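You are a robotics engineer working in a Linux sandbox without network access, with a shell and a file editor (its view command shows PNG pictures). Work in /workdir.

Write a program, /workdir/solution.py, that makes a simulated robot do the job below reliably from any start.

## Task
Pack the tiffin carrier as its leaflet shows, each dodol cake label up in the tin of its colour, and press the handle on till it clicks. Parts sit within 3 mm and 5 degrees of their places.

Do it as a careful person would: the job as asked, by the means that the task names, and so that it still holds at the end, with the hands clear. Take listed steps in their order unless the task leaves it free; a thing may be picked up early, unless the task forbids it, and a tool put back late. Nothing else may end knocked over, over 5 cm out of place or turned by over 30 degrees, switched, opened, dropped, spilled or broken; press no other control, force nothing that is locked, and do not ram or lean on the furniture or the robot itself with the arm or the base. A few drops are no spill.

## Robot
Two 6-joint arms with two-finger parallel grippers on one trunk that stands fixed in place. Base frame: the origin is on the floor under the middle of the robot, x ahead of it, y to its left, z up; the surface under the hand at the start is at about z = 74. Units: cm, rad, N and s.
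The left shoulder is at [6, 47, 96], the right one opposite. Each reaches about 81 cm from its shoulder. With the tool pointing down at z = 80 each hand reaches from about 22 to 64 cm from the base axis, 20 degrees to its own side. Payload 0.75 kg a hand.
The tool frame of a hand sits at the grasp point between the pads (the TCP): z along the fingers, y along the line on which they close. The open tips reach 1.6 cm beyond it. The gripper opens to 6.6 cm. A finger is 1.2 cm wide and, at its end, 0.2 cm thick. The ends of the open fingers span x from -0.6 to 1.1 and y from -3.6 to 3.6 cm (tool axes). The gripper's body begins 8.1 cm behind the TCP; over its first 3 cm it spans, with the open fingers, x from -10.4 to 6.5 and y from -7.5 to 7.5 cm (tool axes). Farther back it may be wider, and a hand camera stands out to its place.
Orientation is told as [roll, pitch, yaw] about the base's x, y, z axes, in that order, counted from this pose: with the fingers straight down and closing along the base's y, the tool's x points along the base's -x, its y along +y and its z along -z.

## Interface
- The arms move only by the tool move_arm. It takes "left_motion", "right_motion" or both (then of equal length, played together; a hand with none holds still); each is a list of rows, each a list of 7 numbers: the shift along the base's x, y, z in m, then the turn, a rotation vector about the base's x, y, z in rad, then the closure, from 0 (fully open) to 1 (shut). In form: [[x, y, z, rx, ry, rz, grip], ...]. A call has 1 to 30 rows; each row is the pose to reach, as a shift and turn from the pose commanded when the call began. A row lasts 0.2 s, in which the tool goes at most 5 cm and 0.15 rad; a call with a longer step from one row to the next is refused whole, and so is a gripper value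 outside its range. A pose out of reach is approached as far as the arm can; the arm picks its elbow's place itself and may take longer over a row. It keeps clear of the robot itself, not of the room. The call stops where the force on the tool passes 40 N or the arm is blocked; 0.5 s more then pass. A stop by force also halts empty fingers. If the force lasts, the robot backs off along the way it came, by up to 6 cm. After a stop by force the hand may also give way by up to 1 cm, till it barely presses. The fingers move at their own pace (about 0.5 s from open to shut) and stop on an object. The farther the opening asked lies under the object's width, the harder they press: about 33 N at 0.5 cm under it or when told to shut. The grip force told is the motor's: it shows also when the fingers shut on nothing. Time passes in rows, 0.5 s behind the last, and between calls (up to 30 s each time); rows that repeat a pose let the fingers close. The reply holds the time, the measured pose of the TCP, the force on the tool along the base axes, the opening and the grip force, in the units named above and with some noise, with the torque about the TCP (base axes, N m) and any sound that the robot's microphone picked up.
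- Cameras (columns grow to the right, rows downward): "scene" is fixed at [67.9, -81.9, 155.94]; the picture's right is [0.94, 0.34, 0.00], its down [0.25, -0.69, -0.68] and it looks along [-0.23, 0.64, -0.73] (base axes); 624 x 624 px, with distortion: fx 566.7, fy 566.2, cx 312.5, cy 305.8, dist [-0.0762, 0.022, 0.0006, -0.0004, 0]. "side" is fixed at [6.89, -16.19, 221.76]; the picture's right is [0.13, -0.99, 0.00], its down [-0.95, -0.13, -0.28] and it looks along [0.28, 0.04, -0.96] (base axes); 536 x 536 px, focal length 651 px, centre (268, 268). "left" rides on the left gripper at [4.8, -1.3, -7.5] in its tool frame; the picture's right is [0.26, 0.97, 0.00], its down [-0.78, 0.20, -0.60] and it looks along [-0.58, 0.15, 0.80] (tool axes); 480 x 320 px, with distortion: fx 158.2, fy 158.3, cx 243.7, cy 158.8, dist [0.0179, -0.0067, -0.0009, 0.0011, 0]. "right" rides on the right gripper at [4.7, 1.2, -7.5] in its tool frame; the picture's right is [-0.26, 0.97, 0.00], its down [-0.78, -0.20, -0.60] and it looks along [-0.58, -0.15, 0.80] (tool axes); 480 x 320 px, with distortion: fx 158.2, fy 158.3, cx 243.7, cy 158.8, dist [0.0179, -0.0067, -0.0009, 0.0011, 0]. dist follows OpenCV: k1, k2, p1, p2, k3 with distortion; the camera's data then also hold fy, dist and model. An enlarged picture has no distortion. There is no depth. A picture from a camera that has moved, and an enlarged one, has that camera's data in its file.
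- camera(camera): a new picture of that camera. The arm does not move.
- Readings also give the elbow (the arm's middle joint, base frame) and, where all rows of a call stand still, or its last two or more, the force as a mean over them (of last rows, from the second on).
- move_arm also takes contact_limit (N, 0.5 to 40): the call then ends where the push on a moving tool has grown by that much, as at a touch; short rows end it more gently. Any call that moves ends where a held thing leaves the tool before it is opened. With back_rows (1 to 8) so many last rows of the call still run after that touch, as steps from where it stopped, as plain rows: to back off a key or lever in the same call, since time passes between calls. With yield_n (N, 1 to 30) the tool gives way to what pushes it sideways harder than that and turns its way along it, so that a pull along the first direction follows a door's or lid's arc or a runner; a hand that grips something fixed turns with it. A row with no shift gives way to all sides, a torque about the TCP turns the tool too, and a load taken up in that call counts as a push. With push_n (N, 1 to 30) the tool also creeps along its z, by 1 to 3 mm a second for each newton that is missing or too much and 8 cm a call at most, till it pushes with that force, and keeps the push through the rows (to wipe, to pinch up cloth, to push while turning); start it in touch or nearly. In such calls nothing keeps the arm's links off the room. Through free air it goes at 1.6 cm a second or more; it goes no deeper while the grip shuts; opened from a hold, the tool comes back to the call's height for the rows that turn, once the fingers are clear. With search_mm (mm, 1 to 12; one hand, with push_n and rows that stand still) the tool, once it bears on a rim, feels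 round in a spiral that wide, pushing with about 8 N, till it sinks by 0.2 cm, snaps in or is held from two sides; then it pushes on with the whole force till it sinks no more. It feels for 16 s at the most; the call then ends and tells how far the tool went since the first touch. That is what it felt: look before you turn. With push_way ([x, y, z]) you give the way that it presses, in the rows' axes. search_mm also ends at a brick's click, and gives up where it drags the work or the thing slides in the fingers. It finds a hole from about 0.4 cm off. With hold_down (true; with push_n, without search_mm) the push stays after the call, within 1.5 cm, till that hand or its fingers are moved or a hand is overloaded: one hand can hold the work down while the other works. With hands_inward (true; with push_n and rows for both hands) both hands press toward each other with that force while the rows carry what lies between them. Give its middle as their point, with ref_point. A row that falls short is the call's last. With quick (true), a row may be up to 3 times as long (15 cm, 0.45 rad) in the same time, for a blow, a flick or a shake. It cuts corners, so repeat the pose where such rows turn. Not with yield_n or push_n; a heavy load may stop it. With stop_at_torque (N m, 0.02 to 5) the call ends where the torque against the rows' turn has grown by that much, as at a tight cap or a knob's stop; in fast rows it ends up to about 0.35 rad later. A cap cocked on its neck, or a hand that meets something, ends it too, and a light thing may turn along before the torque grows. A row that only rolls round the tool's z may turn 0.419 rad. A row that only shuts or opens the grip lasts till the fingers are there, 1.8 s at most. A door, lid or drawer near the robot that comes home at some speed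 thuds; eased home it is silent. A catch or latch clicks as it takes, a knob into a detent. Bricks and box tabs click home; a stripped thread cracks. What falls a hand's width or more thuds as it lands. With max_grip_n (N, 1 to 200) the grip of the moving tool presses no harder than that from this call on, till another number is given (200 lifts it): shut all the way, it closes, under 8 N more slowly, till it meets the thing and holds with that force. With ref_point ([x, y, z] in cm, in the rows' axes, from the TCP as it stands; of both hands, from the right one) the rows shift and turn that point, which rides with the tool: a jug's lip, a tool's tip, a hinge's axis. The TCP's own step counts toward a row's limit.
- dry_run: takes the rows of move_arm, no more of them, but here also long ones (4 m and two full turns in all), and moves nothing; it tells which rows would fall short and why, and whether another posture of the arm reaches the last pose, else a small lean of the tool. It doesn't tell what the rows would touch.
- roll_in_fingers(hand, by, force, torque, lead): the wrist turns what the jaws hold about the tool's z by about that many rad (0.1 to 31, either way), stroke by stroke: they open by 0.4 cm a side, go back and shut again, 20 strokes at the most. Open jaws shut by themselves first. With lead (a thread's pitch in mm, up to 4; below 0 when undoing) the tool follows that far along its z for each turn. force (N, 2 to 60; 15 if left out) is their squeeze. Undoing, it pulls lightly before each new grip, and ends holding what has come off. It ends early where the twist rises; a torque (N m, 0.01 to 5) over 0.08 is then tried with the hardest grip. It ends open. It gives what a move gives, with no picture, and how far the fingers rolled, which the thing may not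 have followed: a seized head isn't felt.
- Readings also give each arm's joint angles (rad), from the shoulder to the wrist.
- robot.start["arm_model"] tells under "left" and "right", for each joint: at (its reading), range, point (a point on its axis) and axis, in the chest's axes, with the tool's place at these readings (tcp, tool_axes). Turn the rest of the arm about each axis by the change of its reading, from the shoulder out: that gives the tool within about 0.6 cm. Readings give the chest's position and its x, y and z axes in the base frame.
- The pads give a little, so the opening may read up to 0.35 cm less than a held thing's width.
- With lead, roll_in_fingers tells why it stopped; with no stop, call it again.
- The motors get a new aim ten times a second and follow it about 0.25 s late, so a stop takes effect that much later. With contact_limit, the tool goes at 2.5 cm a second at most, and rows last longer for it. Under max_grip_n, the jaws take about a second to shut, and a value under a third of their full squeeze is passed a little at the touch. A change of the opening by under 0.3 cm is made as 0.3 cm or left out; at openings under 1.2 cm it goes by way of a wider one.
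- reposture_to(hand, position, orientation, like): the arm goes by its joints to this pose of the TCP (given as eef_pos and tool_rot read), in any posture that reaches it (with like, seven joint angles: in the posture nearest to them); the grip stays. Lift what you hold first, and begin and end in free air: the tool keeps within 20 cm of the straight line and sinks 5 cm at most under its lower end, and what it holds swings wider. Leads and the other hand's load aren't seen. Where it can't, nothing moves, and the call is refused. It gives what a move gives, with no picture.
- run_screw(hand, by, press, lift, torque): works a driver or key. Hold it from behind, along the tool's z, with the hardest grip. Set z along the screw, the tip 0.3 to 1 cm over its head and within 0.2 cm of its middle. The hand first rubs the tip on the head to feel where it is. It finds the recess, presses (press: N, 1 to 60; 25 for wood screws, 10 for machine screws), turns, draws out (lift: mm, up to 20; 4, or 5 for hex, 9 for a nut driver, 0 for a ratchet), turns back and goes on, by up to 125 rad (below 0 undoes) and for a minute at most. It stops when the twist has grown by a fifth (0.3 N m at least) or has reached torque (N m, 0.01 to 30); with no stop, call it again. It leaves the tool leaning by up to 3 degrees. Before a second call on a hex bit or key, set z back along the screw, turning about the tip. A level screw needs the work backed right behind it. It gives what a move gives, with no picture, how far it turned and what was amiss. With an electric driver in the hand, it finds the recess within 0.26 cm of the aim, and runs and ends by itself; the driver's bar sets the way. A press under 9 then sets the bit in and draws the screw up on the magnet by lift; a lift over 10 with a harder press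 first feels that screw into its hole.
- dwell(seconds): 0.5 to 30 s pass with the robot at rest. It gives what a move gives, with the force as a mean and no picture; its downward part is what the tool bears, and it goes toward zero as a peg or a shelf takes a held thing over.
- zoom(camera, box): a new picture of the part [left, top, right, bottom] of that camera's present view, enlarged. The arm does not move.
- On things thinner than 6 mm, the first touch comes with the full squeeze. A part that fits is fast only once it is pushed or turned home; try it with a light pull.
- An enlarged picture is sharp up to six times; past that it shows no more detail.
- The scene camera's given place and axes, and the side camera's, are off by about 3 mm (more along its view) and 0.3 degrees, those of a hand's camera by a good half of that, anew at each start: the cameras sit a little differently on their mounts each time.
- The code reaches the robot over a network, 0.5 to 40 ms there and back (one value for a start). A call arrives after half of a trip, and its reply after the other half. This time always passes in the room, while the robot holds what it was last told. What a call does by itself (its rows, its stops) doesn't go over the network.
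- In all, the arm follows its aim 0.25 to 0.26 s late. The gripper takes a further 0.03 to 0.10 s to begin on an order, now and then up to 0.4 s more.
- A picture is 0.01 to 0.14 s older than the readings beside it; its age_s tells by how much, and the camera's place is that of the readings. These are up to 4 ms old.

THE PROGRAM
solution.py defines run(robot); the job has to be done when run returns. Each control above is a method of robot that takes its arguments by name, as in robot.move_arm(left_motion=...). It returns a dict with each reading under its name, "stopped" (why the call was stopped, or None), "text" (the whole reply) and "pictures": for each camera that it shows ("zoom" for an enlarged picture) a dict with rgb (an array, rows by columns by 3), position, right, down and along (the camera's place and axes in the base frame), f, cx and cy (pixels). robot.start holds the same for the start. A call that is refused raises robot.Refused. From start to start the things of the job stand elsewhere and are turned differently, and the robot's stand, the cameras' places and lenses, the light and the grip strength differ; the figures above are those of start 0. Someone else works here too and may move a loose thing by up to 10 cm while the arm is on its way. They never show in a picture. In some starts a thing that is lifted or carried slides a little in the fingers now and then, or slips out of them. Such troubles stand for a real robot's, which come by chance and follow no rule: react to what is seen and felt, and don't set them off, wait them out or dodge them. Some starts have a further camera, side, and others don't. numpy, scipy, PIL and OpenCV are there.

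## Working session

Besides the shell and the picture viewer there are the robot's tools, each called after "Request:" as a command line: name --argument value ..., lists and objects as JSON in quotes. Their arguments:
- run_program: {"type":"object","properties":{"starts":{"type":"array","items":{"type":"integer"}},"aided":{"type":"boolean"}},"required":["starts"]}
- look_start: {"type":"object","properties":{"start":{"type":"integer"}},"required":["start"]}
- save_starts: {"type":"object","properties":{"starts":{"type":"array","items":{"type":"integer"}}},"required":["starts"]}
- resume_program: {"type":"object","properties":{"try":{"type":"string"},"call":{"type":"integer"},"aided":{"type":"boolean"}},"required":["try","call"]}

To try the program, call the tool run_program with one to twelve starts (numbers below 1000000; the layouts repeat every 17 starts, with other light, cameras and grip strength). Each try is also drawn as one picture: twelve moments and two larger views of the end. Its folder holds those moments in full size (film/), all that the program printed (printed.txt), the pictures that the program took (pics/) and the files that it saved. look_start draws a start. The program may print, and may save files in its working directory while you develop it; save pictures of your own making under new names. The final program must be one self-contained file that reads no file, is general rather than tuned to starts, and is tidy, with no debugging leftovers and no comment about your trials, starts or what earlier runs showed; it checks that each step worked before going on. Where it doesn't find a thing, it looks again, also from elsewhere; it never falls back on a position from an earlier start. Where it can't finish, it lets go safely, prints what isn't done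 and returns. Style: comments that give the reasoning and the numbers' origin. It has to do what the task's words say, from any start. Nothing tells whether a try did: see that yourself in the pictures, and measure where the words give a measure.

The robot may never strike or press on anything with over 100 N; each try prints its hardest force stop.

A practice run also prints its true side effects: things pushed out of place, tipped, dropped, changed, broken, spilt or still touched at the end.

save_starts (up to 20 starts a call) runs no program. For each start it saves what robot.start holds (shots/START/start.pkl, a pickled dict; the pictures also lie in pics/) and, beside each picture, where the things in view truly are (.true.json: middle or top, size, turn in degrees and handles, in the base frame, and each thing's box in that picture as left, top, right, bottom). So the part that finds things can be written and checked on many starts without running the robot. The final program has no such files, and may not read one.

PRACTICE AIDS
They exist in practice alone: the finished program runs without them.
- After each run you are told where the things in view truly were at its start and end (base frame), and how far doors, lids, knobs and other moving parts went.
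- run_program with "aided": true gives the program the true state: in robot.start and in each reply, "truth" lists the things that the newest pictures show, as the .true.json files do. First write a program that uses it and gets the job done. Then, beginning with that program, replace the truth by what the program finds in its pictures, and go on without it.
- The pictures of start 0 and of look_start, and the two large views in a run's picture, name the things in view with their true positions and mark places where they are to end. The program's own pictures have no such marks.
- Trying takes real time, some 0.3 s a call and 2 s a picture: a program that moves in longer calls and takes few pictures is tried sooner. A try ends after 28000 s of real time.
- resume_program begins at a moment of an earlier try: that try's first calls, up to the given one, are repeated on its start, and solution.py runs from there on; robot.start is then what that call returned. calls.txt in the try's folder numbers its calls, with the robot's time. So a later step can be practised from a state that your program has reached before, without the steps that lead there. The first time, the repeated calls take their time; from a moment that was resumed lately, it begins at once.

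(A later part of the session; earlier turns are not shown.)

```bash
cd /workdir; wc -l src/*; cat src/10_maths* src/20_arm*
```

```text
   133 src/10_maths.py
   213 src/20_arm.py
   149 src/30_shapes.py
   148 src/35_parts.py
   271 src/40_vision.py
   157 src/50_survey.py
   179 src/60_cell.py
   354 src/70_plan.py
   169 src/80_work.py
   393 src/85_pack.py
  2166 total
import contextlib
import copy
import functools
import itertools
import math
from collections import namedtuple

import cv2
import numpy as np
from scipy import ndimage
from scipy.spatial import ConvexHull
from scipy.spatial.transform import Rotation

# ----------------------------------------------------------------------------
# Poses: 4 x 4 matrices, lengths in cm, angles in rad
# ----------------------------------------------------------------------------

X, Y, Z = np.eye(3)
DOWN = np.diag([-1.0, 1.0, -1.0])  # the tool's axes at roll = pitch = yaw = 0
DEG = math.pi / 180
norm = np.linalg.norm


class Trouble(Exception):
    """A step did not work; the text says what was seen or felt."""


def unit(v):
    v = np.asarray(v, float)
    return v / np.maximum(norm(v, axis=-1, keepdims=True), 1e-12)


def turn(v):
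    """The rotation matrix of a rotation vector."""
    return cv2.Rodrigues(np.asarray(v, float).reshape(3, 1))[0]


def rotvec(R):
    return Rotation.from_matrix(R).as_rotvec()


def swing(a, b):
    """The shortest rotation that takes direction a to direction b."""
    axis = np.cross(unit(a), unit(b))
    return turn(unit(axis) * math.atan2(norm(axis), unit(a) @ unit(b)))


def pose(R=np.eye(3), p=(0, 0, 0)):
    T = np.eye(4)
    T[:3, :3], T[:3, 3] = R, p
    return T


def upright(p, yaw):
    """A level pose, or an array of them."""
    T = np.zeros(np.shape(yaw) + (4, 4)) + np.eye(4)
    T[..., :3, 0], T[..., :3, 1], T[..., :3, 3] = heading(yaw), heading(yaw + math.pi / 2), p
    return T


def inverse(T):
    return pose(T[:3, :3].T, -T[:3, :3].T @ T[:3, 3])


def moved(T, points):
    """Points in T's axes, told in the outer ones; for an array of poses, once for each."""
    return np.asarray(points, float) @ np.swapaxes(T[..., :3, :3], -1, -2) + (T[:3, 3] if T.ndim == 2 else T[:, None, :3, 3])


def shifted(T, step):
    return pose(T[:3, :3], T[:3, 3] + step)


def backed(T, distance):
    """A tool pose drawn back along its fingers."""
    return shifted(T, -distance * T[:3, 2])


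def nudged(T, d):
    """T shifted by d[:3] and turned about its own origin by d[3:], in base axes."""
    return pose(turn(d[3:]) @ T[:3, :3], T[:3, 3] + d[:3])


def difference(A, B):
    """The d for which nudged(A, d) is B."""
    return np.r_[B[:3, 3] - A[:3, 3], rotvec(B[:3, :3] @ A[:3, :3].T)]


def yaw_of(T):
    return math.atan2(T[1, 0], T[0, 0])


def tilt_of(T):
    return math.acos(np.clip(T[2, 2], -1, 1))


def spin_between(A, B):
    """The turn about A's own axis that brings it nearest to B."""
    return yaw_of(inverse(A) @ B)


def spun(T, angle):
    return T @ pose(turn(Z * angle))


def wrap(angle, period=2 * math.pi):
    return (angle + period / 2) % period - period / 2


def bearing(v):
    return math.atan2(v[1], v[0])


def from_segment(points, a, b):
    """The points' distances from the segment a..b."""
    along = (((points - a) * (b - a)).sum(-1) / ((b - a) ** 2).sum(-1)).clip(0, 1)
    return norm(points - a - along[..., None] * (b - a), axis=-1)


def crossing(a, p, b, q):
    """The point of the line from a through p that comes nearest to the line from b through q."""
    return a + (p - a) * np.linalg.lstsq(np.c_[p - a, b - q], b - a, rcond=None)[0][0]


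def camera_pose(picture):
    axes = np.c_[picture["right"], picture["down"], picture["along"]]
    return pose(Rotation.from_matrix(axes).as_matrix(), picture["position"])


def heading(angle):
    angle = np.asarray(angle, float)
    return np.stack([np.cos(angle), np.sin(angle), 0 * angle], -1)


# ----------------------------------------------------------------------------
# The arms
# ----------------------------------------------------------------------------

FULL_OPENING = 6.6
# Link lengths, from the joint points of robot.start["arm_model"].
UPPER_ARM, FOREARM, WRIST_TO_TCP = np.array([5.96, 0, 30.0]), 30.0, 20.0
FOREARM_RADIUS = 3.2
LINK_TO_TOOL = np.array([[0, 0, 1.0], [0, 1, 0], [-1, 0, 0]])
JOINTS = [0, 1, 3, 4, 5, 6]  # the third of the seven readings is a fixed joint
# Friction makes each joint trail its command. This is that lag, measured by stepping the
# joints to and fro, less its scatter: a correction should fall short rather than overshoot.
JOINT_LAG = np.array([1.5, 11.5, 5.5, 2, 2, 0.5]) / 1000
JOINT_MARGIN = np.array([0.15, 0.06, 0.15, 0.15, 0.15, 0.35])  # to the joints' ends, for corrections
STRETCH = 58.5  # the arm is straight at 60.6 from shoulder to wrist; the rest is for corrections


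class Arm:
    """One arm: its kinematics, and moves that make up for the joints' friction.

    The tool lies some degrees and millimetres from where the motors read it.
    That error is learnt from pictures, and all poses given here are true ones.
    Rows are always reckoned from the latest reading, so a stopped call leaves
    nothing out of step.
    """

    def __init__(self, robot, hand):
        self.robot, self.hand, self.other = robot, hand, None
        self.note(robot.start)
        model = robot.start["arm_model"][hand]
        self.shoulder = np.array(model["point"][1]) + robot.start["chest position"]
        self.limits = np.array(model["range"])[JOINTS]
        self.side = 1 if hand == "left" else -1
        self.mirror = np.array([-self.side, 1, 1, -self.side, 1, -self.side])
        self.mount = inverse(self.read) @ camera_pose(robot.start["pictures"][hand])
        self.trailing = np.zeros(6)  # -1..1: on which side of its play each joint lies
        self.error, self.errors = np.zeros(6), []
        self.closure, self.clicks = 0.0, 0
        self.load, self.hold = None, np.eye(4)  # the part in the fingers, its pose in tool axes

    def note(self, reply):
        R = Rotation.from_euler("xyz", reply[self.hand + "_tool_rot"]).as_matrix()
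        self.read = pose(R @ DOWN, reply[self.hand + "_eef_pos"])
        self.angles = np.array(reply[self.hand + "_joint angles"])[JOINTS]
        self.opening = reply[self.hand + "_opening"]

    def command(self, rows, **options):
        try:
            reply = self.robot.move_arm(**{self.hand + "_motion": rows}, **options)
        except self.robot.Refused as refusal:
            raise Trouble(f"a move of the {self.hand} arm was refused: {refusal}") from refusal
        for arm in (self, self.other):
            arm.note(reply)
        self.carry()
        self.clicks += any(sound in str(reply.get("heard")) for sound in ("click", "snap"))
        if self.load and "left the tool" in str(reply["stopped"]):
            self.load.T[2, 3], self.load.lost = TABLE + self.load.sizes.rest, True
            self.load = None
        if reply["stopped"]:
            raise Trouble(f"the {self.hand} arm {reply['stopped']}")

    def carry(self):
        if self.load:
            self.load.T = self.tool @ self.hold

    @property
    def tool(self):
        return nudged(self.read, self.error)

    @property
    def shape(self):
        return gripper_shape(round(self.opening, 1), self.side)

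    @property
    def points(self):
        """Points on the hand and the arm's links, for the other arm to keep clear of."""
        elbow, wrist, _ = self.links(self.angles)
        bones = np.vstack([np.linspace(self.shoulder, elbow, 8), np.linspace(elbow, wrist, 8)])
        return np.vstack([moved(self.tool, self.shape.cloud)]
                         + [bones + FOREARM_RADIUS * k * way for way in (X, Y, Z) for k in (-1, 1)])

    def learn(self, true):
        self.error = difference(self.read, true)
        self.errors.append((true, self.error))

    def recall(self, goal):
        """Take on the error last seen in the posture most like goal's; less, the less alike."""
        def apart(entry):
            return norm(entry[0][:3, 3] - goal[:3, 3]) + 30 * norm(entry[0][:3, 2] - goal[:3, 2])
        if self.errors:
            nearest = min(reversed(self.errors), key=lambda entry: apart(entry) // 5)
            self.error = nearest[1] * math.exp(-(apart(nearest) / 50) ** 2)
            self.carry()

    def links(self, q):
        """Elbow, wrist and tool pose at joint angles q."""
        q = q * self.mirror
        waist = turn(Z * q[0])
        fore = waist @ turn(Y * (q[1] + q[2] - math.pi / 2))
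        hand = fore @ turn(X * q[3]) @ turn(Y * q[4]) @ turn(X * q[5])
        elbow = self.shoulder + waist @ turn(Y * q[1]) @ UPPER_ARM
        wrist = elbow + FOREARM * fore[:, 0]
        return elbow, wrist, pose(hand @ LINK_TO_TOOL, wrist + WRIST_TO_TCP * hand[:, 0])

    def stretch(self, T):
        """Distance from shoulder to wrist, for one pose or an array of them."""
        return norm(T[..., :3, 3] - WRIST_TO_TCP * T[..., :3, 2] - self.shoulder, axis=-1)

    def distance(self, points):
        """How far points lie from the shoulder, seen from above."""
        return norm((points - self.shoulder)[..., :2], axis=-1)

    def effort(self, T):
        """How awkward an array of poses is, from the stretch and the roll; infinite out of reach."""
        out = unit((T[..., :3, 3] - self.shoulder) * [1, 1, 0])
        natural = unit(np.cross(np.cross(Z, out), T[..., :3, 2]))  # the tool's x in the middle of its roll
        roll = np.arccos(np.clip((natural * T[..., :3, 0]).sum(-1), -1, 1))
        stretch = self.stretch(T)
        return np.where(stretch < STRETCH, 0.04 * (stretch - 54).clip(0) + 0.02 * roll ** 2, np.inf)

    def solve(self, T, near=None):
        """Joint angles for a tool pose, elbow up; with near, the wrist posture next to it."""
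        w = T[:3, 3] - WRIST_TO_TCP * T[:3, 2] - self.shoulder
        upper = norm(UPPER_ARM)
        d = np.clip(norm(w), 5, upper + FOREARM - 1e-3)
        waist, rise = math.atan2(w[1], w[0]), math.atan2(w[2], math.hypot(w[0], w[1]))
        shoulder = (math.atan2(UPPER_ARM[2], UPPER_ARM[0]) - rise
                    - math.acos((upper ** 2 + d * d - FOREARM ** 2) / (2 * upper * d)))
        dip = math.acos((FOREARM ** 2 + d * d - upper ** 2) / (2 * FOREARM * d)) - rise
        W = (turn(Z * waist) @ turn(Y * dip)).T @ T[:3, :3] @ LINK_TO_TOOL.T
        q = self.mirror * [waist, shoulder, dip - shoulder + math.pi / 2,
                           math.atan2(W[1, 0], -W[2, 0]), math.acos(np.clip(W[0, 0], -1, 1)),
                           math.atan2(W[0, 1], W[0, 2])]
        if near is not None:
            flipped = q * [1, 1, 1, 1, -1, 1] + [0, 0, 0, math.pi, 0, math.pi]
            q = min((near + wrap(k - near) for k in (q, flipped)), key=lambda k: norm(k - near))
        return q

    def reaches(self, T, stretch=STRETCH, margin=JOINT_MARGIN):
        """Whether T can be held with room for corrections, the wrist bent well off straight."""
        if not 22 < self.stretch(T) < stretch:
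            return False
        q = self.solve(T)
        return bool(np.all(q > self.limits[:, 0] + margin) and np.all(q < self.limits[:, 1] - margin)
                    and q[4] > 0.25 and abs(q[3]) < 2.0)

    def follow(self, path, rest=2, **options):
        """Go through the poses of path, one to a row, and stay for rest more rows."""
        path = [nudged(T, -self.error) for T in list(path) + [path[-1]] * rest]
        while path:
            part, path = path[:30], path[30:]
            q = self.solve(self.read, self.angles)
            origin = self.links(q + JOINT_LAG * self.trailing)[2]
            rows, last = [], np.zeros(6)
            for T in part:
                ahead = self.solve(T, q)
                # A joint counts as having turned round once it is to go back by 2 mrad.
                self.trailing = np.clip(self.trailing + (ahead - q) / 0.001, -1, 1)
                q = ahead
                d = difference(origin, self.links(q + JOINT_LAG * self.trailing)[2])
                # Rows are refused beyond 5 cm and 0.15 rad.
                d = last + (d - last) / max(1, norm((d - last)[:3]) / 4.9, norm((d - last)[3:]) / 0.145)
                rows.append([*map(float, d[:3] / 100), *map(float, d[3:]), self.closure])
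                last = d
            self.command(rows, **options)
            # The tool comes to rest up to 1.5 cm off its command; a push moves it by design.
            short = difference(self.read, part[-1])
            if not options and max(norm(short[:3]) / 4, norm(short[3:]) / 0.35) > 1:
                raise Trouble(f"the {self.hand} arm fell {norm(short[:3]):.0f} cm short")

    def line(self, goal, step=3.0, start=None):
        """Poses along the straight line to goal, step cm or 0.12 rad apart."""
        start = self.tool if start is None else start
        d = difference(start, goal)
        count = max(1, math.ceil(max(norm(d[:3]) / step, norm(d[3:]) / 0.12)))
        return [nudged(start, d * k / count) for k in range(1, count + 1)]

    def sweep(self, goal, step=3.0, start=None):
        """Poses on an arc round the shoulder to goal; the tool turns as the joints would."""
        start = self.tool if start is None else start
        a, b = self.solve(start), self.solve(goal)
        ends = [T[:3, 3] - self.shoulder for T in (start, goal)]
        ends = [np.array([math.hypot(*p[:2]), bearing(p), p[2]]) for p in ends]
        radial, around, rise = ends[1] - ends[0]
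        length = norm([radial, around * max(ends[0][0], ends[1][0]), rise])
        count = max(1, math.ceil(max(length / step, np.abs(b - a).max() / 0.11,
                                     norm(difference(start, goal)[3:]) / 0.11)))
        path = []
        for share in np.arange(1, count + 1) / count:
            radius, angle, z = ends[0] + share * (ends[1] - ends[0])
            path.append(pose(self.links(a + share * (b - a))[2][:3, :3],
                             self.shoulder + radius * heading(angle) + z * Z))
        return path

    def go(self, goal, step=3.0, **options):
        self.follow(self.line(goal, step), **options)

    def settle(self, goal, within, tries=4):
        """Go to goal and correct till the readings are within so many cm of it.

        Each try ends about 1 mm off, by chance, however small or slow its step.
        """
        for _ in range(tries):
            d = difference(self.tool, goal)
            if max(norm(d[:2]), abs(d[2]) / 2, 5 * norm(d[3:])) < within:
                break
            self.go(goal, 1.5)

    def grip(self, opening, force=200):
        self.closure = float(np.clip(1 - opening / FULL_OPENING, 0, 1))
        self.command([[0, 0, 0, 0, 0, 0, self.closure]] * 3, max_grip_n=force)
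```

```bash
cd /workdir; cat src/60_cell* src/70_plan*
```

```text
# ----------------------------------------------------------------------------
# What is known of the table, and the looks that keep it up to date
# ----------------------------------------------------------------------------

# Three overlapping squares cover all of the table that either arm can pick from.
TILES, TILE_REACH = [np.array([49, y, TABLE]) for y in (-42, -2, 38)], 26
TOOL_DOUBT = doubts(0.6, 0.6, 3 * DEG, 3 * DEG)  # "some millimetres and mostly 2 to 6 degrees"


class Cell:
    def __init__(self, robot):
        self.robot = robot
        self.left, self.right = self.arms = [Arm(robot, hand) for hand in ("left", "right")]
        self.left.other, self.right.other = self.right, self.left
        self.parts = {}  # the loose parts, and "base" for the carrier as far as it is packed
        self.boards, self.packed, self.area = [], (), None
        self.misses = []  # (kind, place) where a close look showed no such part
        self.failures = []  # (name, arm, tool pose) of the grasps that led to trouble

    @property
    def carrier(self):
        return self.parts["base"]

    @property
    def missing(self):
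        return [name for name in ("base", *SEATS) if name not in self.parts and name not in self.packed]

    def floor(self, points, margin):
        """The height of the surface under each set of points; NaN if a board's edge comes within margin."""
        height = np.full(points.shape[:-2], TABLE)
        for board in self.boards:
            outside = (np.abs(moved(inverse(board), points)[..., :2]) - BOARD[:2]).max(-1)
            height += np.where(outside.max(-1) < -margin, BOARD[2], np.where(outside.min(-1) < margin, np.nan, 0))
        return height

    def mark_area(self):
        """Only the boards and the strip between them are known to be table with nothing else on it."""
        known = [moved(board, KINDS["board"].shape.cloud) for board in self.boards]
        if len(known) < 2:
            known += [part.points for part in self.parts.values()]
        self.area = ConvexHull(np.vstack(known)[:, :2]).equations

    def beyond(self, points):
        """How far points stand out of the known area, away from the robot or to its sides.

        The leaflet begins 4.5 cm or more behind the boards and leans back by 27 degrees.
        """
        sides = self.area[self.area[:, 0] > -0.5]
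        return (points[..., :2] @ sides[:, :2].T + sides[:, 2]).max(-1) - 3 - 0.4 * (points[..., 2] - TABLE)

    def enlarge(self, camera, C, points, margin):
        """A picture of points with margin cm round them, by a camera that is thought to be at C."""
        whole = self.robot.start["pictures"][camera]
        size = np.array(whole["rgb"].shape[1::-1])
        c = moved(inverse(C), points)
        uv = whole["f"] * c[:, :2] / c[:, 2:].clip(1) + [whole["cx"], whole["cy"]]
        extent = np.ptp(uv, axis=0) + 2 * margin * whole["f"] / max(c[:, 2].mean(), 1)
        half = size / 2 * np.clip((extent / size).max(), 0.18, 1)  # it is sharp up to six times
        middle = np.clip((uv.min(0) + uv.max(0)) / 2, half, size - half)
        return self.robot.zoom(camera=camera, box=[int(k) for k in (*(middle - half), *(middle + half))])[
            "pictures"]["zoom"]

    def screened(self, view, points):
        """The view, told of the parts that may hide some of points."""
        aim, eye = points.mean(0), view.camera[:3, 3]
        radius = norm(points - aim, axis=1).max() + 2
        return view.behind(part for part in self.parts.values() if from_segment(part.points, aim, eye).min() < radius)

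    def fixed_view(self, camera, points, margin):
        return View(self.enlarge(camera, camera_pose(self.robot.start["pictures"][camera]), points, margin))

    def hand_view(self, arm, points, margin, doubt=TOOL_DOUBT):
        view = View(self.enlarge(arm.hand, arm.tool @ arm.mount, points, margin), doubt, arm.read)
        view.T = view.prior = arm.tool
        view.screens.append((finger_shape(round(arm.opening, 1)), None, 0.15))
        return view

    def ground(self, view, part):
        """Fit a lying part to a view. It lies level unless a board's edge props it, with its middle off the board."""
        floor = float(self.floor(moved(part.T, part.footprint), 0.6))
        if self.floor(part.middle[None], 1.2) > TABLE:
            floor = TABLE + BOARD[2]
        part.level = not math.isnan(floor)
        if not part.level:
            for _ in range(2):
                sole = moved(part.T, part.footprint) - Z * part.sizes.rest * (part.kind == "handle")
                score = rest_on(view, part, part.T[2, 3] + (self.floor(sole[:, None], 0) - sole[:, 2]).max(), 0.15)
            return score
        score = rest_on(view, part, floor + part.sizes.rest, 0.05)
        level = part.flat(part.middle * [1, 1, 0] + Z * floor, yaw_of(part.T))
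        part.level = len(self.boards) == 2 or norm(difference(level, part.T)[3:]) < 6 * DEG
        if part.level:
            part.T = level
        return score

    def find_boards(self, looks):
        found = [(score, T, view) for view, middle, reach in looks
                 for score, T in leads(view, middle, reach, "board", KINDS["board"].shape)[:6]]
        for _, T, view in sorted(found, key=lambda lead: -lead[0]):
            if len(self.boards) < 2 and all(norm((T - other)[:2, 3]) > 2 * BOARD[1] for other in self.boards):
                board = Part("board", upright([*T[:2, 3], TABLE + BOARD[2]], yaw_of(T)))
                board.doubt = doubts(1.0, 0.01, 1e-5, 0.05)
                adjust([view], [board], 0.8)
                if name_of(view, board) and match(view, board) > 0.3:
                    self.boards.append(board.T)

    def vacant(self, part):
        """Whether part lies clear of all known parts, give or take 2.5 cm."""
        return all(norm((moved(part.T, part.discs)[:, None] - moved(other.T, other.discs))[..., :2], axis=-1).min()
                   > part.sizes.span + other.sizes.span - 2.5 for other in self.parts.values())

    def examine(self, view, part, reach):
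        """Fit a lying part to a view. Gives the name that its colours suggest, and its score."""
        view = self.screened(view, part.points)
        _, part.T = find(view, part, reach, spin=0 if part.sighted else math.pi / 2)
        score = self.ground(view, part)
        return name_of(view, part), score * min(1, 2.5 * view.shows(part.points, part).mean())

    def search(self, looks):
        """Find missing parts in looks, each a view with the middle and reach of what it shows.

        Large things come first: their edges mimic the small ones, and are screened off once known.
        """
        for kind in ("base", "tin", "lid", "cake", "handle"):
            if not any(name.endswith(kind) for name in self.missing):
                continue
            shape, found = carrier_shape(self.packed) if kind == "base" else KINDS[kind].shape, []
            for view, middle, reach in looks:
                leading = [Part(kind, T) for _, T in
                           leads(view, middle, reach, kind, shape.plain if kind == "tin" else shape)]
                for part in [part for part in leading if self.vacant(part)][:6]:
                    part.shape = shape
                    part.name, score = self.examine(view, part, 1.0)
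                    misses = sum(k == kind and norm((p - part.middle)[:2]) < 3 for k, p in self.misses)
                    found.append((score - 0.1 * misses, part))
            for score, part in sorted(found, key=lambda lead: -lead[0]):
                #D dbg_lead(part, score)
                if score > SEEN and part.name in self.missing and self.vacant(part):
                    self.parts[part.name] = part

    def track(self, part, view):
        """Refresh a part's pose from the scene camera's view; False if it should show there but doesn't."""
        before, level = part.T, part.level
        if self.screened(view, part.points).shows(part.points, part).mean() < 0.6:
            return True
        name, score = self.examine(view, part, 1.5)
        #D dbg_track(part, name, score)
        if name != part.name or score < SEEN:
            part.T, part.level = before, level
            return False
        if part.keyed and part.sighted:  # the hands' cameras tell its turn better
            part.T = spun(part.T, spin_between(part.T, before))
        part.surveyed = True
        return True

    def tiles(self, camera):
        return [(self.fixed_view(camera, middle[None], TILE_REACH + 1), middle, TILE_REACH) for middle in TILES]

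    def survey(self):
        """With both arms parked: see that each part is where it was, and find those that aren't."""
        self.parts = {name: part for name, part in self.parts.items() if not part.lost}
        looks = self.tiles("scene")
        if len(self.boards) < 2:
            self.find_boards(looks)
        unseen = [self.parts.pop(part.name) for part in list(self.parts.values())
                  if not self.track(part, min(looks, key=lambda look: norm(look[1] - part.middle))[0])]
        self.search(looks)
        for part in unseen:  # this camera's word alone counts only against parts that it showed before
            if not part.surveyed:
                self.parts.setdefault(part.name, part)
        if self.missing or len(self.boards) < 2:
            if "side" in self.robot.start["pictures"]:
                looks = self.tiles("side")
                self.find_boards(looks)
                self.search(looks)
        if self.boards or self.parts:
            self.mark_area()
        #D dbg_parts(self, "survey")

# ----------------------------------------------------------------------------
# Planning: grasps, places, and what to move next
# ----------------------------------------------------------------------------
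# Costs are reckoned in relays: 1 is as bad as picking a part up once more.

PAD = 0.7  # the middle of the pads lies this far beyond the TCP
HOVER = 9.0  # from here a hand's camera sees all of a part, with room for it to lie 3 cm off
UPRIGHT_REACH = 56.0  # from the shoulder, for an upright tool at table height and hovering over it
PLATFORM_FRONT, PLATFORM_TOP = 16.5, 86.0  # as the fixed cameras show it
# approach, held: the tool's pose in the part's axes before and after the fingers shut.
# width: what the opening may then read.
Grasp = namedtuple("Grasp", "approach held width cost")
Move = namedtuple("Move", "name arm grasp goal final cost")


def tool_axes(roll, lean=0):
    """Fingers down, rolled about the upright and leant about the closing line (degrees)."""
    return turn(Z * roll * DEG) @ DOWN @ turn(Y * lean * DEG)


def grasp_at(pad, R, width, cost, tip=np.zeros(3)):
    """The pads round the point pad. On a thin wall the tool may come in turned by the
    rotation vector tip, since the pads swing the part into line as they shut."""
    return Grasp(*(pose(Q, pad - PAD * Q[:, 2]) for Q in (turn(tip) @ R, R)), width, cost)


def wall_grasps(leans, final):
    """On a tin's wall, away from its lugs; tipped outward only, which lifts the tin's far side."""
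    for where in (90, 270) if final else (45, 67, 90, 113, 135, 225, 247, 270, 293, 315):
        for side, lean, tip in itertools.product((-90, 90), leans, (0,) if final else (0, 10, 20)):
            out = heading(where * DEG)
            yield grasp_at(WALL * out - 1.3 * math.cos(lean * DEG) * Z, tool_axes(where + side, lean),
                           (0.08, 0.9), abs(lean) / 130 + tip / 70, np.cross(Z, out) * tip * DEG)


def handle_grasps(leans, final):
    """On a handle that lies on either side: across its grip or, if only to move it, on its bar."""
    for roll, up, lean in itertools.product((0, 180), (-1, 1), leans):
        for slant in (0, 10, 20) if final else (0, -12, 12, 24):  # above 0 from the grip's side
            R = turn(X * up * (slant - 90) * DEG) @ tool_axes(roll, lean)
            # The grip's axis lies 0.95 over the table; the shut fingers end 0.1 over it, or higher.
            corner = 1.15 * abs(R[1, 1]) + 0.6 * abs(R[1, 0])
            beyond = min((0.85 - corner) / abs(R[1, 2]), 0.75)
            if beyond > 0.35:
                yield grasp_at(GRIP_HEIGHT * Z + (beyond - 0.9) * R[:, 2], R, (1.4, 2.1),
                               abs(lean) / 130 + abs(slant) / 80)
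        for tip in () if final else (0, 15, 30):
            yield grasp_at(np.array([0, 0.35 * up, 0.2]), turn(X * -up * math.pi / 2) @ tool_axes(roll, lean),
                           (0.08, 0.8), 0.1 + abs(lean) / 130 + tip / 90, X * -up * tip * DEG)


def round_grasps(kind, leans, final):
    """On the lid's knob, or across a cake: high up to pack it, since the fingers widen and the tin is narrow."""
    for roll, lean in itertools.product(range(0, 360, 15), leans):
        height, width = ((1.85 - abs(lean) / 130, (1.7, 2.4)) if kind == "lid"
                         else (-0.45 if final else -0.9, (5.0, 5.9)))
        yield grasp_at(Z * height, tool_axes(roll, lean), width, abs(lean) / 130)


@functools.cache
def grasps(kind, final):
    """The ways to hold a kind of part; final ones suit putting it in the carrier.

    A leaning tool reaches up to 15 cm farther, but only an upright one passes between the straps.
    """
    leans = (0,) if final else (0, -14, 14, -27, 27, -38, 38, -48, 48)
    found = (wall_grasps(leans, final) if kind in ("tin", "base") else
             handle_grasps(leans, final) if kind == "handle" else round_grasps(kind, leans, final))
    # The gripper's body must clear the part itself, and its fingers a base's straps.
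    shape, points = gripper_shape(KINDS[kind].opening, 1), KINDS[kind].shape.cloud
    mirrored = gripper_shape(KINDS[kind].opening, -1)
    points = points[points[:, 2] > 0.5] if kind == "base" else points
    return [grasp for grasp in found if all(hand_gap(hand, T, points, kind == "base") > 0.7
                                            for hand in (shape, mirrored) for T in grasp[:2])]


def hand_gap(shape, T, points, fingers=True):
    """The least distance, up to 9 cm, from a gripper at T to points."""
    local = moved(inverse(T), points)
    local = local[norm(local + 9 * Z, axis=1) < 20]
    return min(solid.distance(local).min(initial=9) for solid in shape.solids[0 if fingers else 2:])


def arm_gap(arm, shape, T, points):
    elbow, wrist, _ = arm.links(arm.solve(T))
    return min(hand_gap(shape, T, points), from_segment(points, elbow, wrist).min(initial=9) - FOREARM_RADIUS)


def platform_gap(points):
    """The points' least distance from the platform that the robot stands on."""
    return np.maximum(points[:, 0] - PLATFORM_FRONT, points[:, 2] - PLATFORM_TOP).min()


def by_cost(costs, most):
    """The indices of the lowest finite costs, in order."""
    finite = np.flatnonzero(np.isfinite(costs))
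    return zip(*np.unravel_index(finite[np.argsort(costs.flat[finite], kind="stable")[:most]], costs.shape))


def entry_height(part):
    """How far over its seat a part is 2 cm clear of the straps' tips."""
    return STRAP_TOP + 2 - part.shape.cloud[:, 2].min() - SEATS[part.name]


class Planner:
    """Chooses moves, on its own copy of the table.

    Where the base is set out, neither arm reaches over it with an upright tool.
    So it is first brought to a site within the right arm's reach; that arm
    packs, while the left one brings the tins over and watches from the side.
    """

    def __init__(self, cell, site=None):
        self.cell, self.left, self.right = cell, cell.left, cell.right
        self.parts = {name: copy.copy(part) for name, part in cell.parts.items()}
        self.carrier, self.begun, self.seats = self.parts["base"], bool(cell.packed), {}
        self.steps = [name for name in SEATS if name in self.parts]
        self.site = self.carrier.T[:3, 3] if site is None else site
        grid = corners(np.arange(20, 76, 1.5), np.arange(-66, 66, 1.5), [0])
        self.grid = grid[(grid[:, :2] @ cell.area[:, :2].T + cell.area[:, 2]).max(1) < -3]

    def others(self, *ignored):
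        names = [part.name for part in ignored]
        return [part for part in self.parts.values() if part.name not in names]

    def overhang(self, arm, part, Ts):
        """For an array of tool poses, how much farther out than part the gripper stands."""
        points = moved(Ts, gripper_shape(part.sizes.opening, arm.side).hull.vertices)
        return (self.cell.beyond(points).max(-1) - max(self.cell.beyond(part.points).max(), 0)).clip(0)

    def shunned(self, arm, part, Ts):
        """Tool poses within some 25 degrees of one that led to trouble cost more: a retry should differ."""
        return sum(0.4 * np.exp(-((Ts - T)[:, :3, :3] ** 2).sum((1, 2)) / 0.4)
                   for name, hand, T in self.cell.failures if name == part.name and hand is arm)

    def fits(self, arm, part, grasp, T, obstacles):
        """Whether the arm can come in to T along its fingers, clear of the table and of obstacles."""
        if not (arm.reaches(T) and arm.reaches(backed(T, HOVER))):
            return False
        shape = gripper_shape(part.sizes.opening, arm.side)
        if any(moved(T, solid.vertices)[:, 2].min() < TABLE + BOARD[2] + 1 for solid in shape.solids[2:]):
            return False
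        if min(platform_gap(moved(backed(T, d), shape.hull.vertices)) for d in (0, HOVER)) < 1:
            return False
        for solid in finger_shape(grasp.width[0]).solids:  # a fingertip may just brush the surface
            tip = min(moved(T, solid.vertices), key=lambda p: p[2])
            if tip[2] < np.nan_to_num(self.cell.floor(tip[None], 0.3), nan=TABLE + BOARD[2]) - 0.15:
                return False
        points = np.vstack([np.zeros((0, 3))] + [other.points for other in obstacles])
        return all(arm_gap(arm, shape, backed(T, d), points) > 1.2 for d in (0, HOVER / 2, HOVER))

    def seat(self, part, grasp):
        """The cost and the pose of part in the carrier, turned to leave the gripper the most room."""
        key = part.name, part.round or id(grasp)
        if key not in self.seats:
            carrier, options = self.carrier, [(np.inf, np.eye(4))]
            home = upright(carrier.T[:3, 3] + Z * SEATS[part.name], yaw_of(carrier.T))
            straps = carrier.points[carrier.shape.cloud[:, 2] > max(SEATS[part.name] + 2, 0.5)]
            points = np.vstack([straps] + [other.points for other in self.others(part, carrier)])
            shape = gripper_shape(part.sizes.opening, self.right.side)
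            towards = unit((self.left.shoulder - home[:3, 3]) * [1, 1, 0])
            for yaw in range(0, 360, 6 if part.round else 180):
                tool = home @ pose(turn(Z * yaw * DEG)) @ grasp.held
                way = [shifted(tool, Z * h) for h in np.linspace(0, entry_height(part), 4)]
                if self.right.reaches(way[0]) and self.right.reaches(way[-1]):
                    gap = min(arm_gap(self.right, shape, T, points) for T in way)
                    in_view = max(0, (backed(tool, 10) - home)[:3, 3] @ towards)
                    if gap > 0.4:
                        options.append((self.right.effort(tool) + max(0, 1.8 - gap) + 0.1 * in_view, tool))
            self.seats[key] = min(options, key=lambda option: option[0])
        cost, tool = self.seats[key]
        return cost, tool @ inverse(grasp.held)

    def direct(self, part, T, ignored=()):
        """The move that takes part from T straight into the carrier, if there is one."""
        table = grasps(part.kind, True)
        Ts = T @ np.array([grasp.approach for grasp in table])
        costs = self.right.effort(Ts) + self.shunned(self.right, part, Ts)
        costs += [grasp.cost + self.seat(part, grasp)[0] for grasp in table]
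        costs[self.overhang(self.right, Part(part.name, T), Ts) > 0.5] = np.inf
        for k, in by_cost(costs, len(table)):
            if self.fits(self.right, part, table[k], Ts[k], self.others(part, *ignored)):
                return Move(part.name, self.right, table[k], self.seat(part, table[k])[1], True, 0)
        return None

    def hampers(self, site, p, kind):
        """Whether a carrier at site is in the right arm's way to a part at p.

        The gripper's body spans up to 8 cm, and the forearm is lower than the straps for 22 cm.
        """
        p, site = p * [1, 1, 0], site * [1, 1, 0]
        elbow = p + 22 * unit((self.right.shoulder - p) * [1, 1, 0])
        return from_segment(site, p, elbow) < (16 if kind == "tin" else 13)

    def places(self, part, costs, yaws, kept):
        """Poses for part at the grid's points, their costs, and where each other part is in the way.

        costs and yaws are told for each point; the parts in kept may not be moved aside.
        """
        finite = np.isfinite(costs)
        yaws = np.broadcast_to(yaws, (len(costs), np.shape(yaws)[-1]))[finite]
        spots, costs = (np.repeat(k[finite], yaws.shape[1], 0) for k in (self.grid, costs))
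        Ts = upright(spots, yaws.ravel()) @ part.flat(np.zeros(3), 0)
        floors = self.cell.floor(moved(Ts, part.footprint), 0.9)
        costs = costs + 0.5 * np.isnan(floors)  # set on a board's edge, a part tips a little
        Ts[:, 2, 3] += np.nan_to_num(floors, nan=TABLE + BOARD[2])
        discs, blocked = moved(Ts, part.discs)[:, :, None, :2], {}
        for other in self.others(part):
            gap = (norm(discs - moved(other.T, other.discs)[:, :2], axis=-1).min((1, 2))
                   - part.sizes.span - other.sizes.span)
            blocked[other] = gap < 2.0
            price = np.inf if other in kept or other is self.carrier else 1.3
            costs = costs + 0.3 * np.exp(-gap.clip(0) / 3) + np.where(blocked[other], price, 0)
        return Ts, costs, blocked

    def spots(self, part, costs, kept):
        if part is not self.carrier:
            costs = np.where(self.hampers(self.site, self.grid, part.kind), np.inf, costs)
        return self.places(part, costs, np.arange(0, 360, 15) * DEG, kept)

    def nearer(self, part, kept):
        """Places from which the right arm can take part with an upright tool."""
        right = self.right.distance(self.grid)
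        reach = UPRIGHT_REACH + (WALL if part.kind in ("tin", "base") else 1)
        costs = np.where((right < reach) & (right > 28), 0.03 * (right - 52).clip(0), np.inf)
        return self.spots(part, costs, kept)

    def aside(self, part, kept, reserved):
        """Places away from the points reserved; best where the right arm alone reaches them."""
        right, left = self.right.distance(self.grid), self.left.distance(self.grid)
        costs = (1.0 * (right > UPRIGHT_REACH - 1) + 0.7 * ((left < 70) & (right < UPRIGHT_REACH + 12))
                 + 0.004 * norm((self.grid - part.middle)[:, :2], axis=1))
        room = part.sizes.span + np.ptp(part.discs[:, 0]) / 2 + 10  # 10: any other part's half length and a gap
        nearest = np.minimum(left, right)
        apart = norm((self.grid[:, None] - reserved)[..., :2], axis=-1).min(1)
        costs[(nearest > UPRIGHT_REACH + 4) | (nearest < 28) | (apart < room)] = np.inf
        return self.spots(part, costs, kept)

    def holds(self, arm, part):
        """(arm, grasp, cost) with which the arm can pick part up: the cheapest six of each lean."""
        table, found = grasps(part.kind, False), {}
        Ts = part.T @ np.array([grasp.approach for grasp in table])
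        costs = arm.effort(Ts) + 0.15 * self.overhang(arm, part, Ts) + self.shunned(arm, part, Ts)
        costs += [grasp.cost for grasp in table]
        for k, in by_cost(costs, len(table)):
            alike = found.setdefault(round(math.asin(abs(Ts[k, 2, 0])) / (12 * DEG)), [])
            if len(alike) < 6 and self.fits(arm, part, table[k], Ts[k], self.others(part)):
                alike.append((arm, table[k], costs[k]))
        return sum(found.values(), [])

    def relay(self, part, places, useful=None):
        """The cheapest move of part to one of places, and the parts that are in its way there."""
        holds = [hold for arm in self.cell.arms for hold in self.holds(arm, part)]
        (Ts, costs, blocked), useless = places, set()
        open_places, = np.nonzero(np.isfinite(costs))
        table = np.full((len(holds), len(Ts)), np.inf)
        for row, (arm, grasp, cost) in zip(table, holds):
            row[open_places] = cost + costs[open_places] + arm.effort(Ts[open_places] @ grasp.held)
        for h, k in by_cost(table, 3000):
            (arm, grasp, cost), blockers = holds[h], [other for other in blocked if blocked[other][k]]
            if k not in useless and self.fits(arm, part, grasp, Ts[k] @ grasp.held, self.others(part, *blockers)):
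                if useful is None or useful(part, Ts[k], blockers):
                    return Move(part.name, arm, grasp, Ts[k], False, 1 + cost), blockers
                useless.add(k)
        return None, []

    def way(self, part, reserved=(), useful=None):
        """The move that brings part nearer or, with points reserved, out of their way.

        If something lies on its best place, the move that clears that comes first.
        """
        kept = self.others() if len(reserved) > 1 else []
        while True:
            places = self.aside(part, kept, reserved) if reserved else self.nearer(part, kept)
            move, blockers = self.relay(part, places, useful)
            if not blockers:
                return move
            clearing = [self.way(other, [*reserved, move.goal[:3, 3]]) for other in blockers]
            if all(clearing):
                return clearing[0]
            kept += [other for other, way in zip(blockers, clearing) if not way]

    def best_yaw(self, p):
        """The straps stand side by side as seen from the left arm."""
        return bearing(self.left.shoulder - p) + math.pi / 2

    def site_costs(self, p, slack):
        """For the carrier at points p. The right arm must reach over its straps, the left
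        one must come near enough to watch, and there must be room for a tin where both reach."""
        shared = self.grid[(self.right.distance(self.grid) < UPRIGHT_REACH + 3) & (self.left.distance(self.grid) < 68)]
        room = (~self.hampers(p[:, None], shared, "tin")).sum(1)
        right, left = self.right.distance(p), self.left.distance(p)
        return np.where((right > 37 - slack) & (right < 50.5 + slack) & (left < 95 + slack) & (room > 6 - 3 * slack),
                        0.01 * np.abs(right - 45) + 0.04 * (left - 82).clip(0) + np.exp(-room / 20), np.inf)

    @property
    def sited(self):
        """Whether the carrier stands fit for packing; once packing has begun it is left where it is."""
        T, p = self.carrier.T, self.carrier.T[:3, 3]
        return self.begun or bool(
            tilt_of(T) < 2.5 * DEG and np.isfinite(self.site_costs(p[None], 2.0)[0])
            and abs(wrap(yaw_of(T) - self.best_yaw(p), math.pi)) < 30 * DEG
            and not any(self.hampers(p, other.middle, other.kind) for other in self.others(self.carrier)
                        if norm((p - self.site)[:2]) > 3))

    def next_move(self):
        if self.sited:
            self.site, part = self.carrier.T[:3, 3], self.parts[self.steps[0]]
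            return self.direct(part, part.T) or self.way(part, useful=self.direct)
        here = np.where(norm((self.grid - self.site)[:, :2], axis=1) < 1, 0, np.inf)
        places = self.places(self.carrier, here, self.best_yaw(self.site) + DEG * np.r_[-18:19:9, 162:199:9], [])
        blockers = [other for other, where in places[2].items()
                    if where.all() or self.hampers(self.site, other.middle, other.kind)]
        if blockers:
            return next(filter(None, (self.way(other, [self.site]) for other in blockers)), None)
        move, blockers = self.relay(self.carrier, places)
        return move if move and not blockers else self.way(self.carrier)

    def make_room(self):
        """When there is no move for the part that is due: its neighbours go aside, or else it comes nearer."""
        part = self.parts[self.steps[0]] if self.sited else self.carrier
        near = sorted(self.others(part, self.carrier), key=lambda other: norm(other.middle - part.middle))
        moves = (self.way(other, [part.middle]) for other in near if norm(other.middle - part.middle) < 16)
        return next(filter(None, moves), None) or self.way(part)

    def rehearse(self, most):
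        """The cost of all that is left to do; infinite if it gets stuck or comes to more than most."""
        cost = 0
        while self.steps:
            move = self.next_move()
            if move is None or cost + move.cost > most:
                return np.inf
            cost += move.cost
            self.parts[move.name].T, self.seats = move.goal, {}
            if move.final:
                self.begun = True
                del self.parts[self.steps.pop(0)]
        return cost

    def choose_site(self):
        """The level site, of those that look best and lie 4 cm apart, whose rehearsal costs least."""
        costs = self.site_costs(self.grid, 0)
        costs[np.isnan(self.cell.floor(self.grid[:, None] + circle(RIM, 0), 0.9))] = np.inf
        looks = costs + sum(1.0 * self.hampers(self.grid, part.middle, part.kind) for part in self.others(self.carrier))
        best, site = 2 * len(self.parts), None  # more than two relays for each part is going in circles
        for _ in range(20):
            k = looks.argmin()
            if looks[k] + 3 < best:  # the base and two tins at least have to be brought
                cost = costs[k] + Planner(self.cell, self.grid[k]).rehearse(best - costs[k])
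                best, site = (cost, self.grid[k]) if cost < best else (best, site)
            looks[norm(self.grid - self.grid[k], axis=1) < 4] = np.inf
        return site
```

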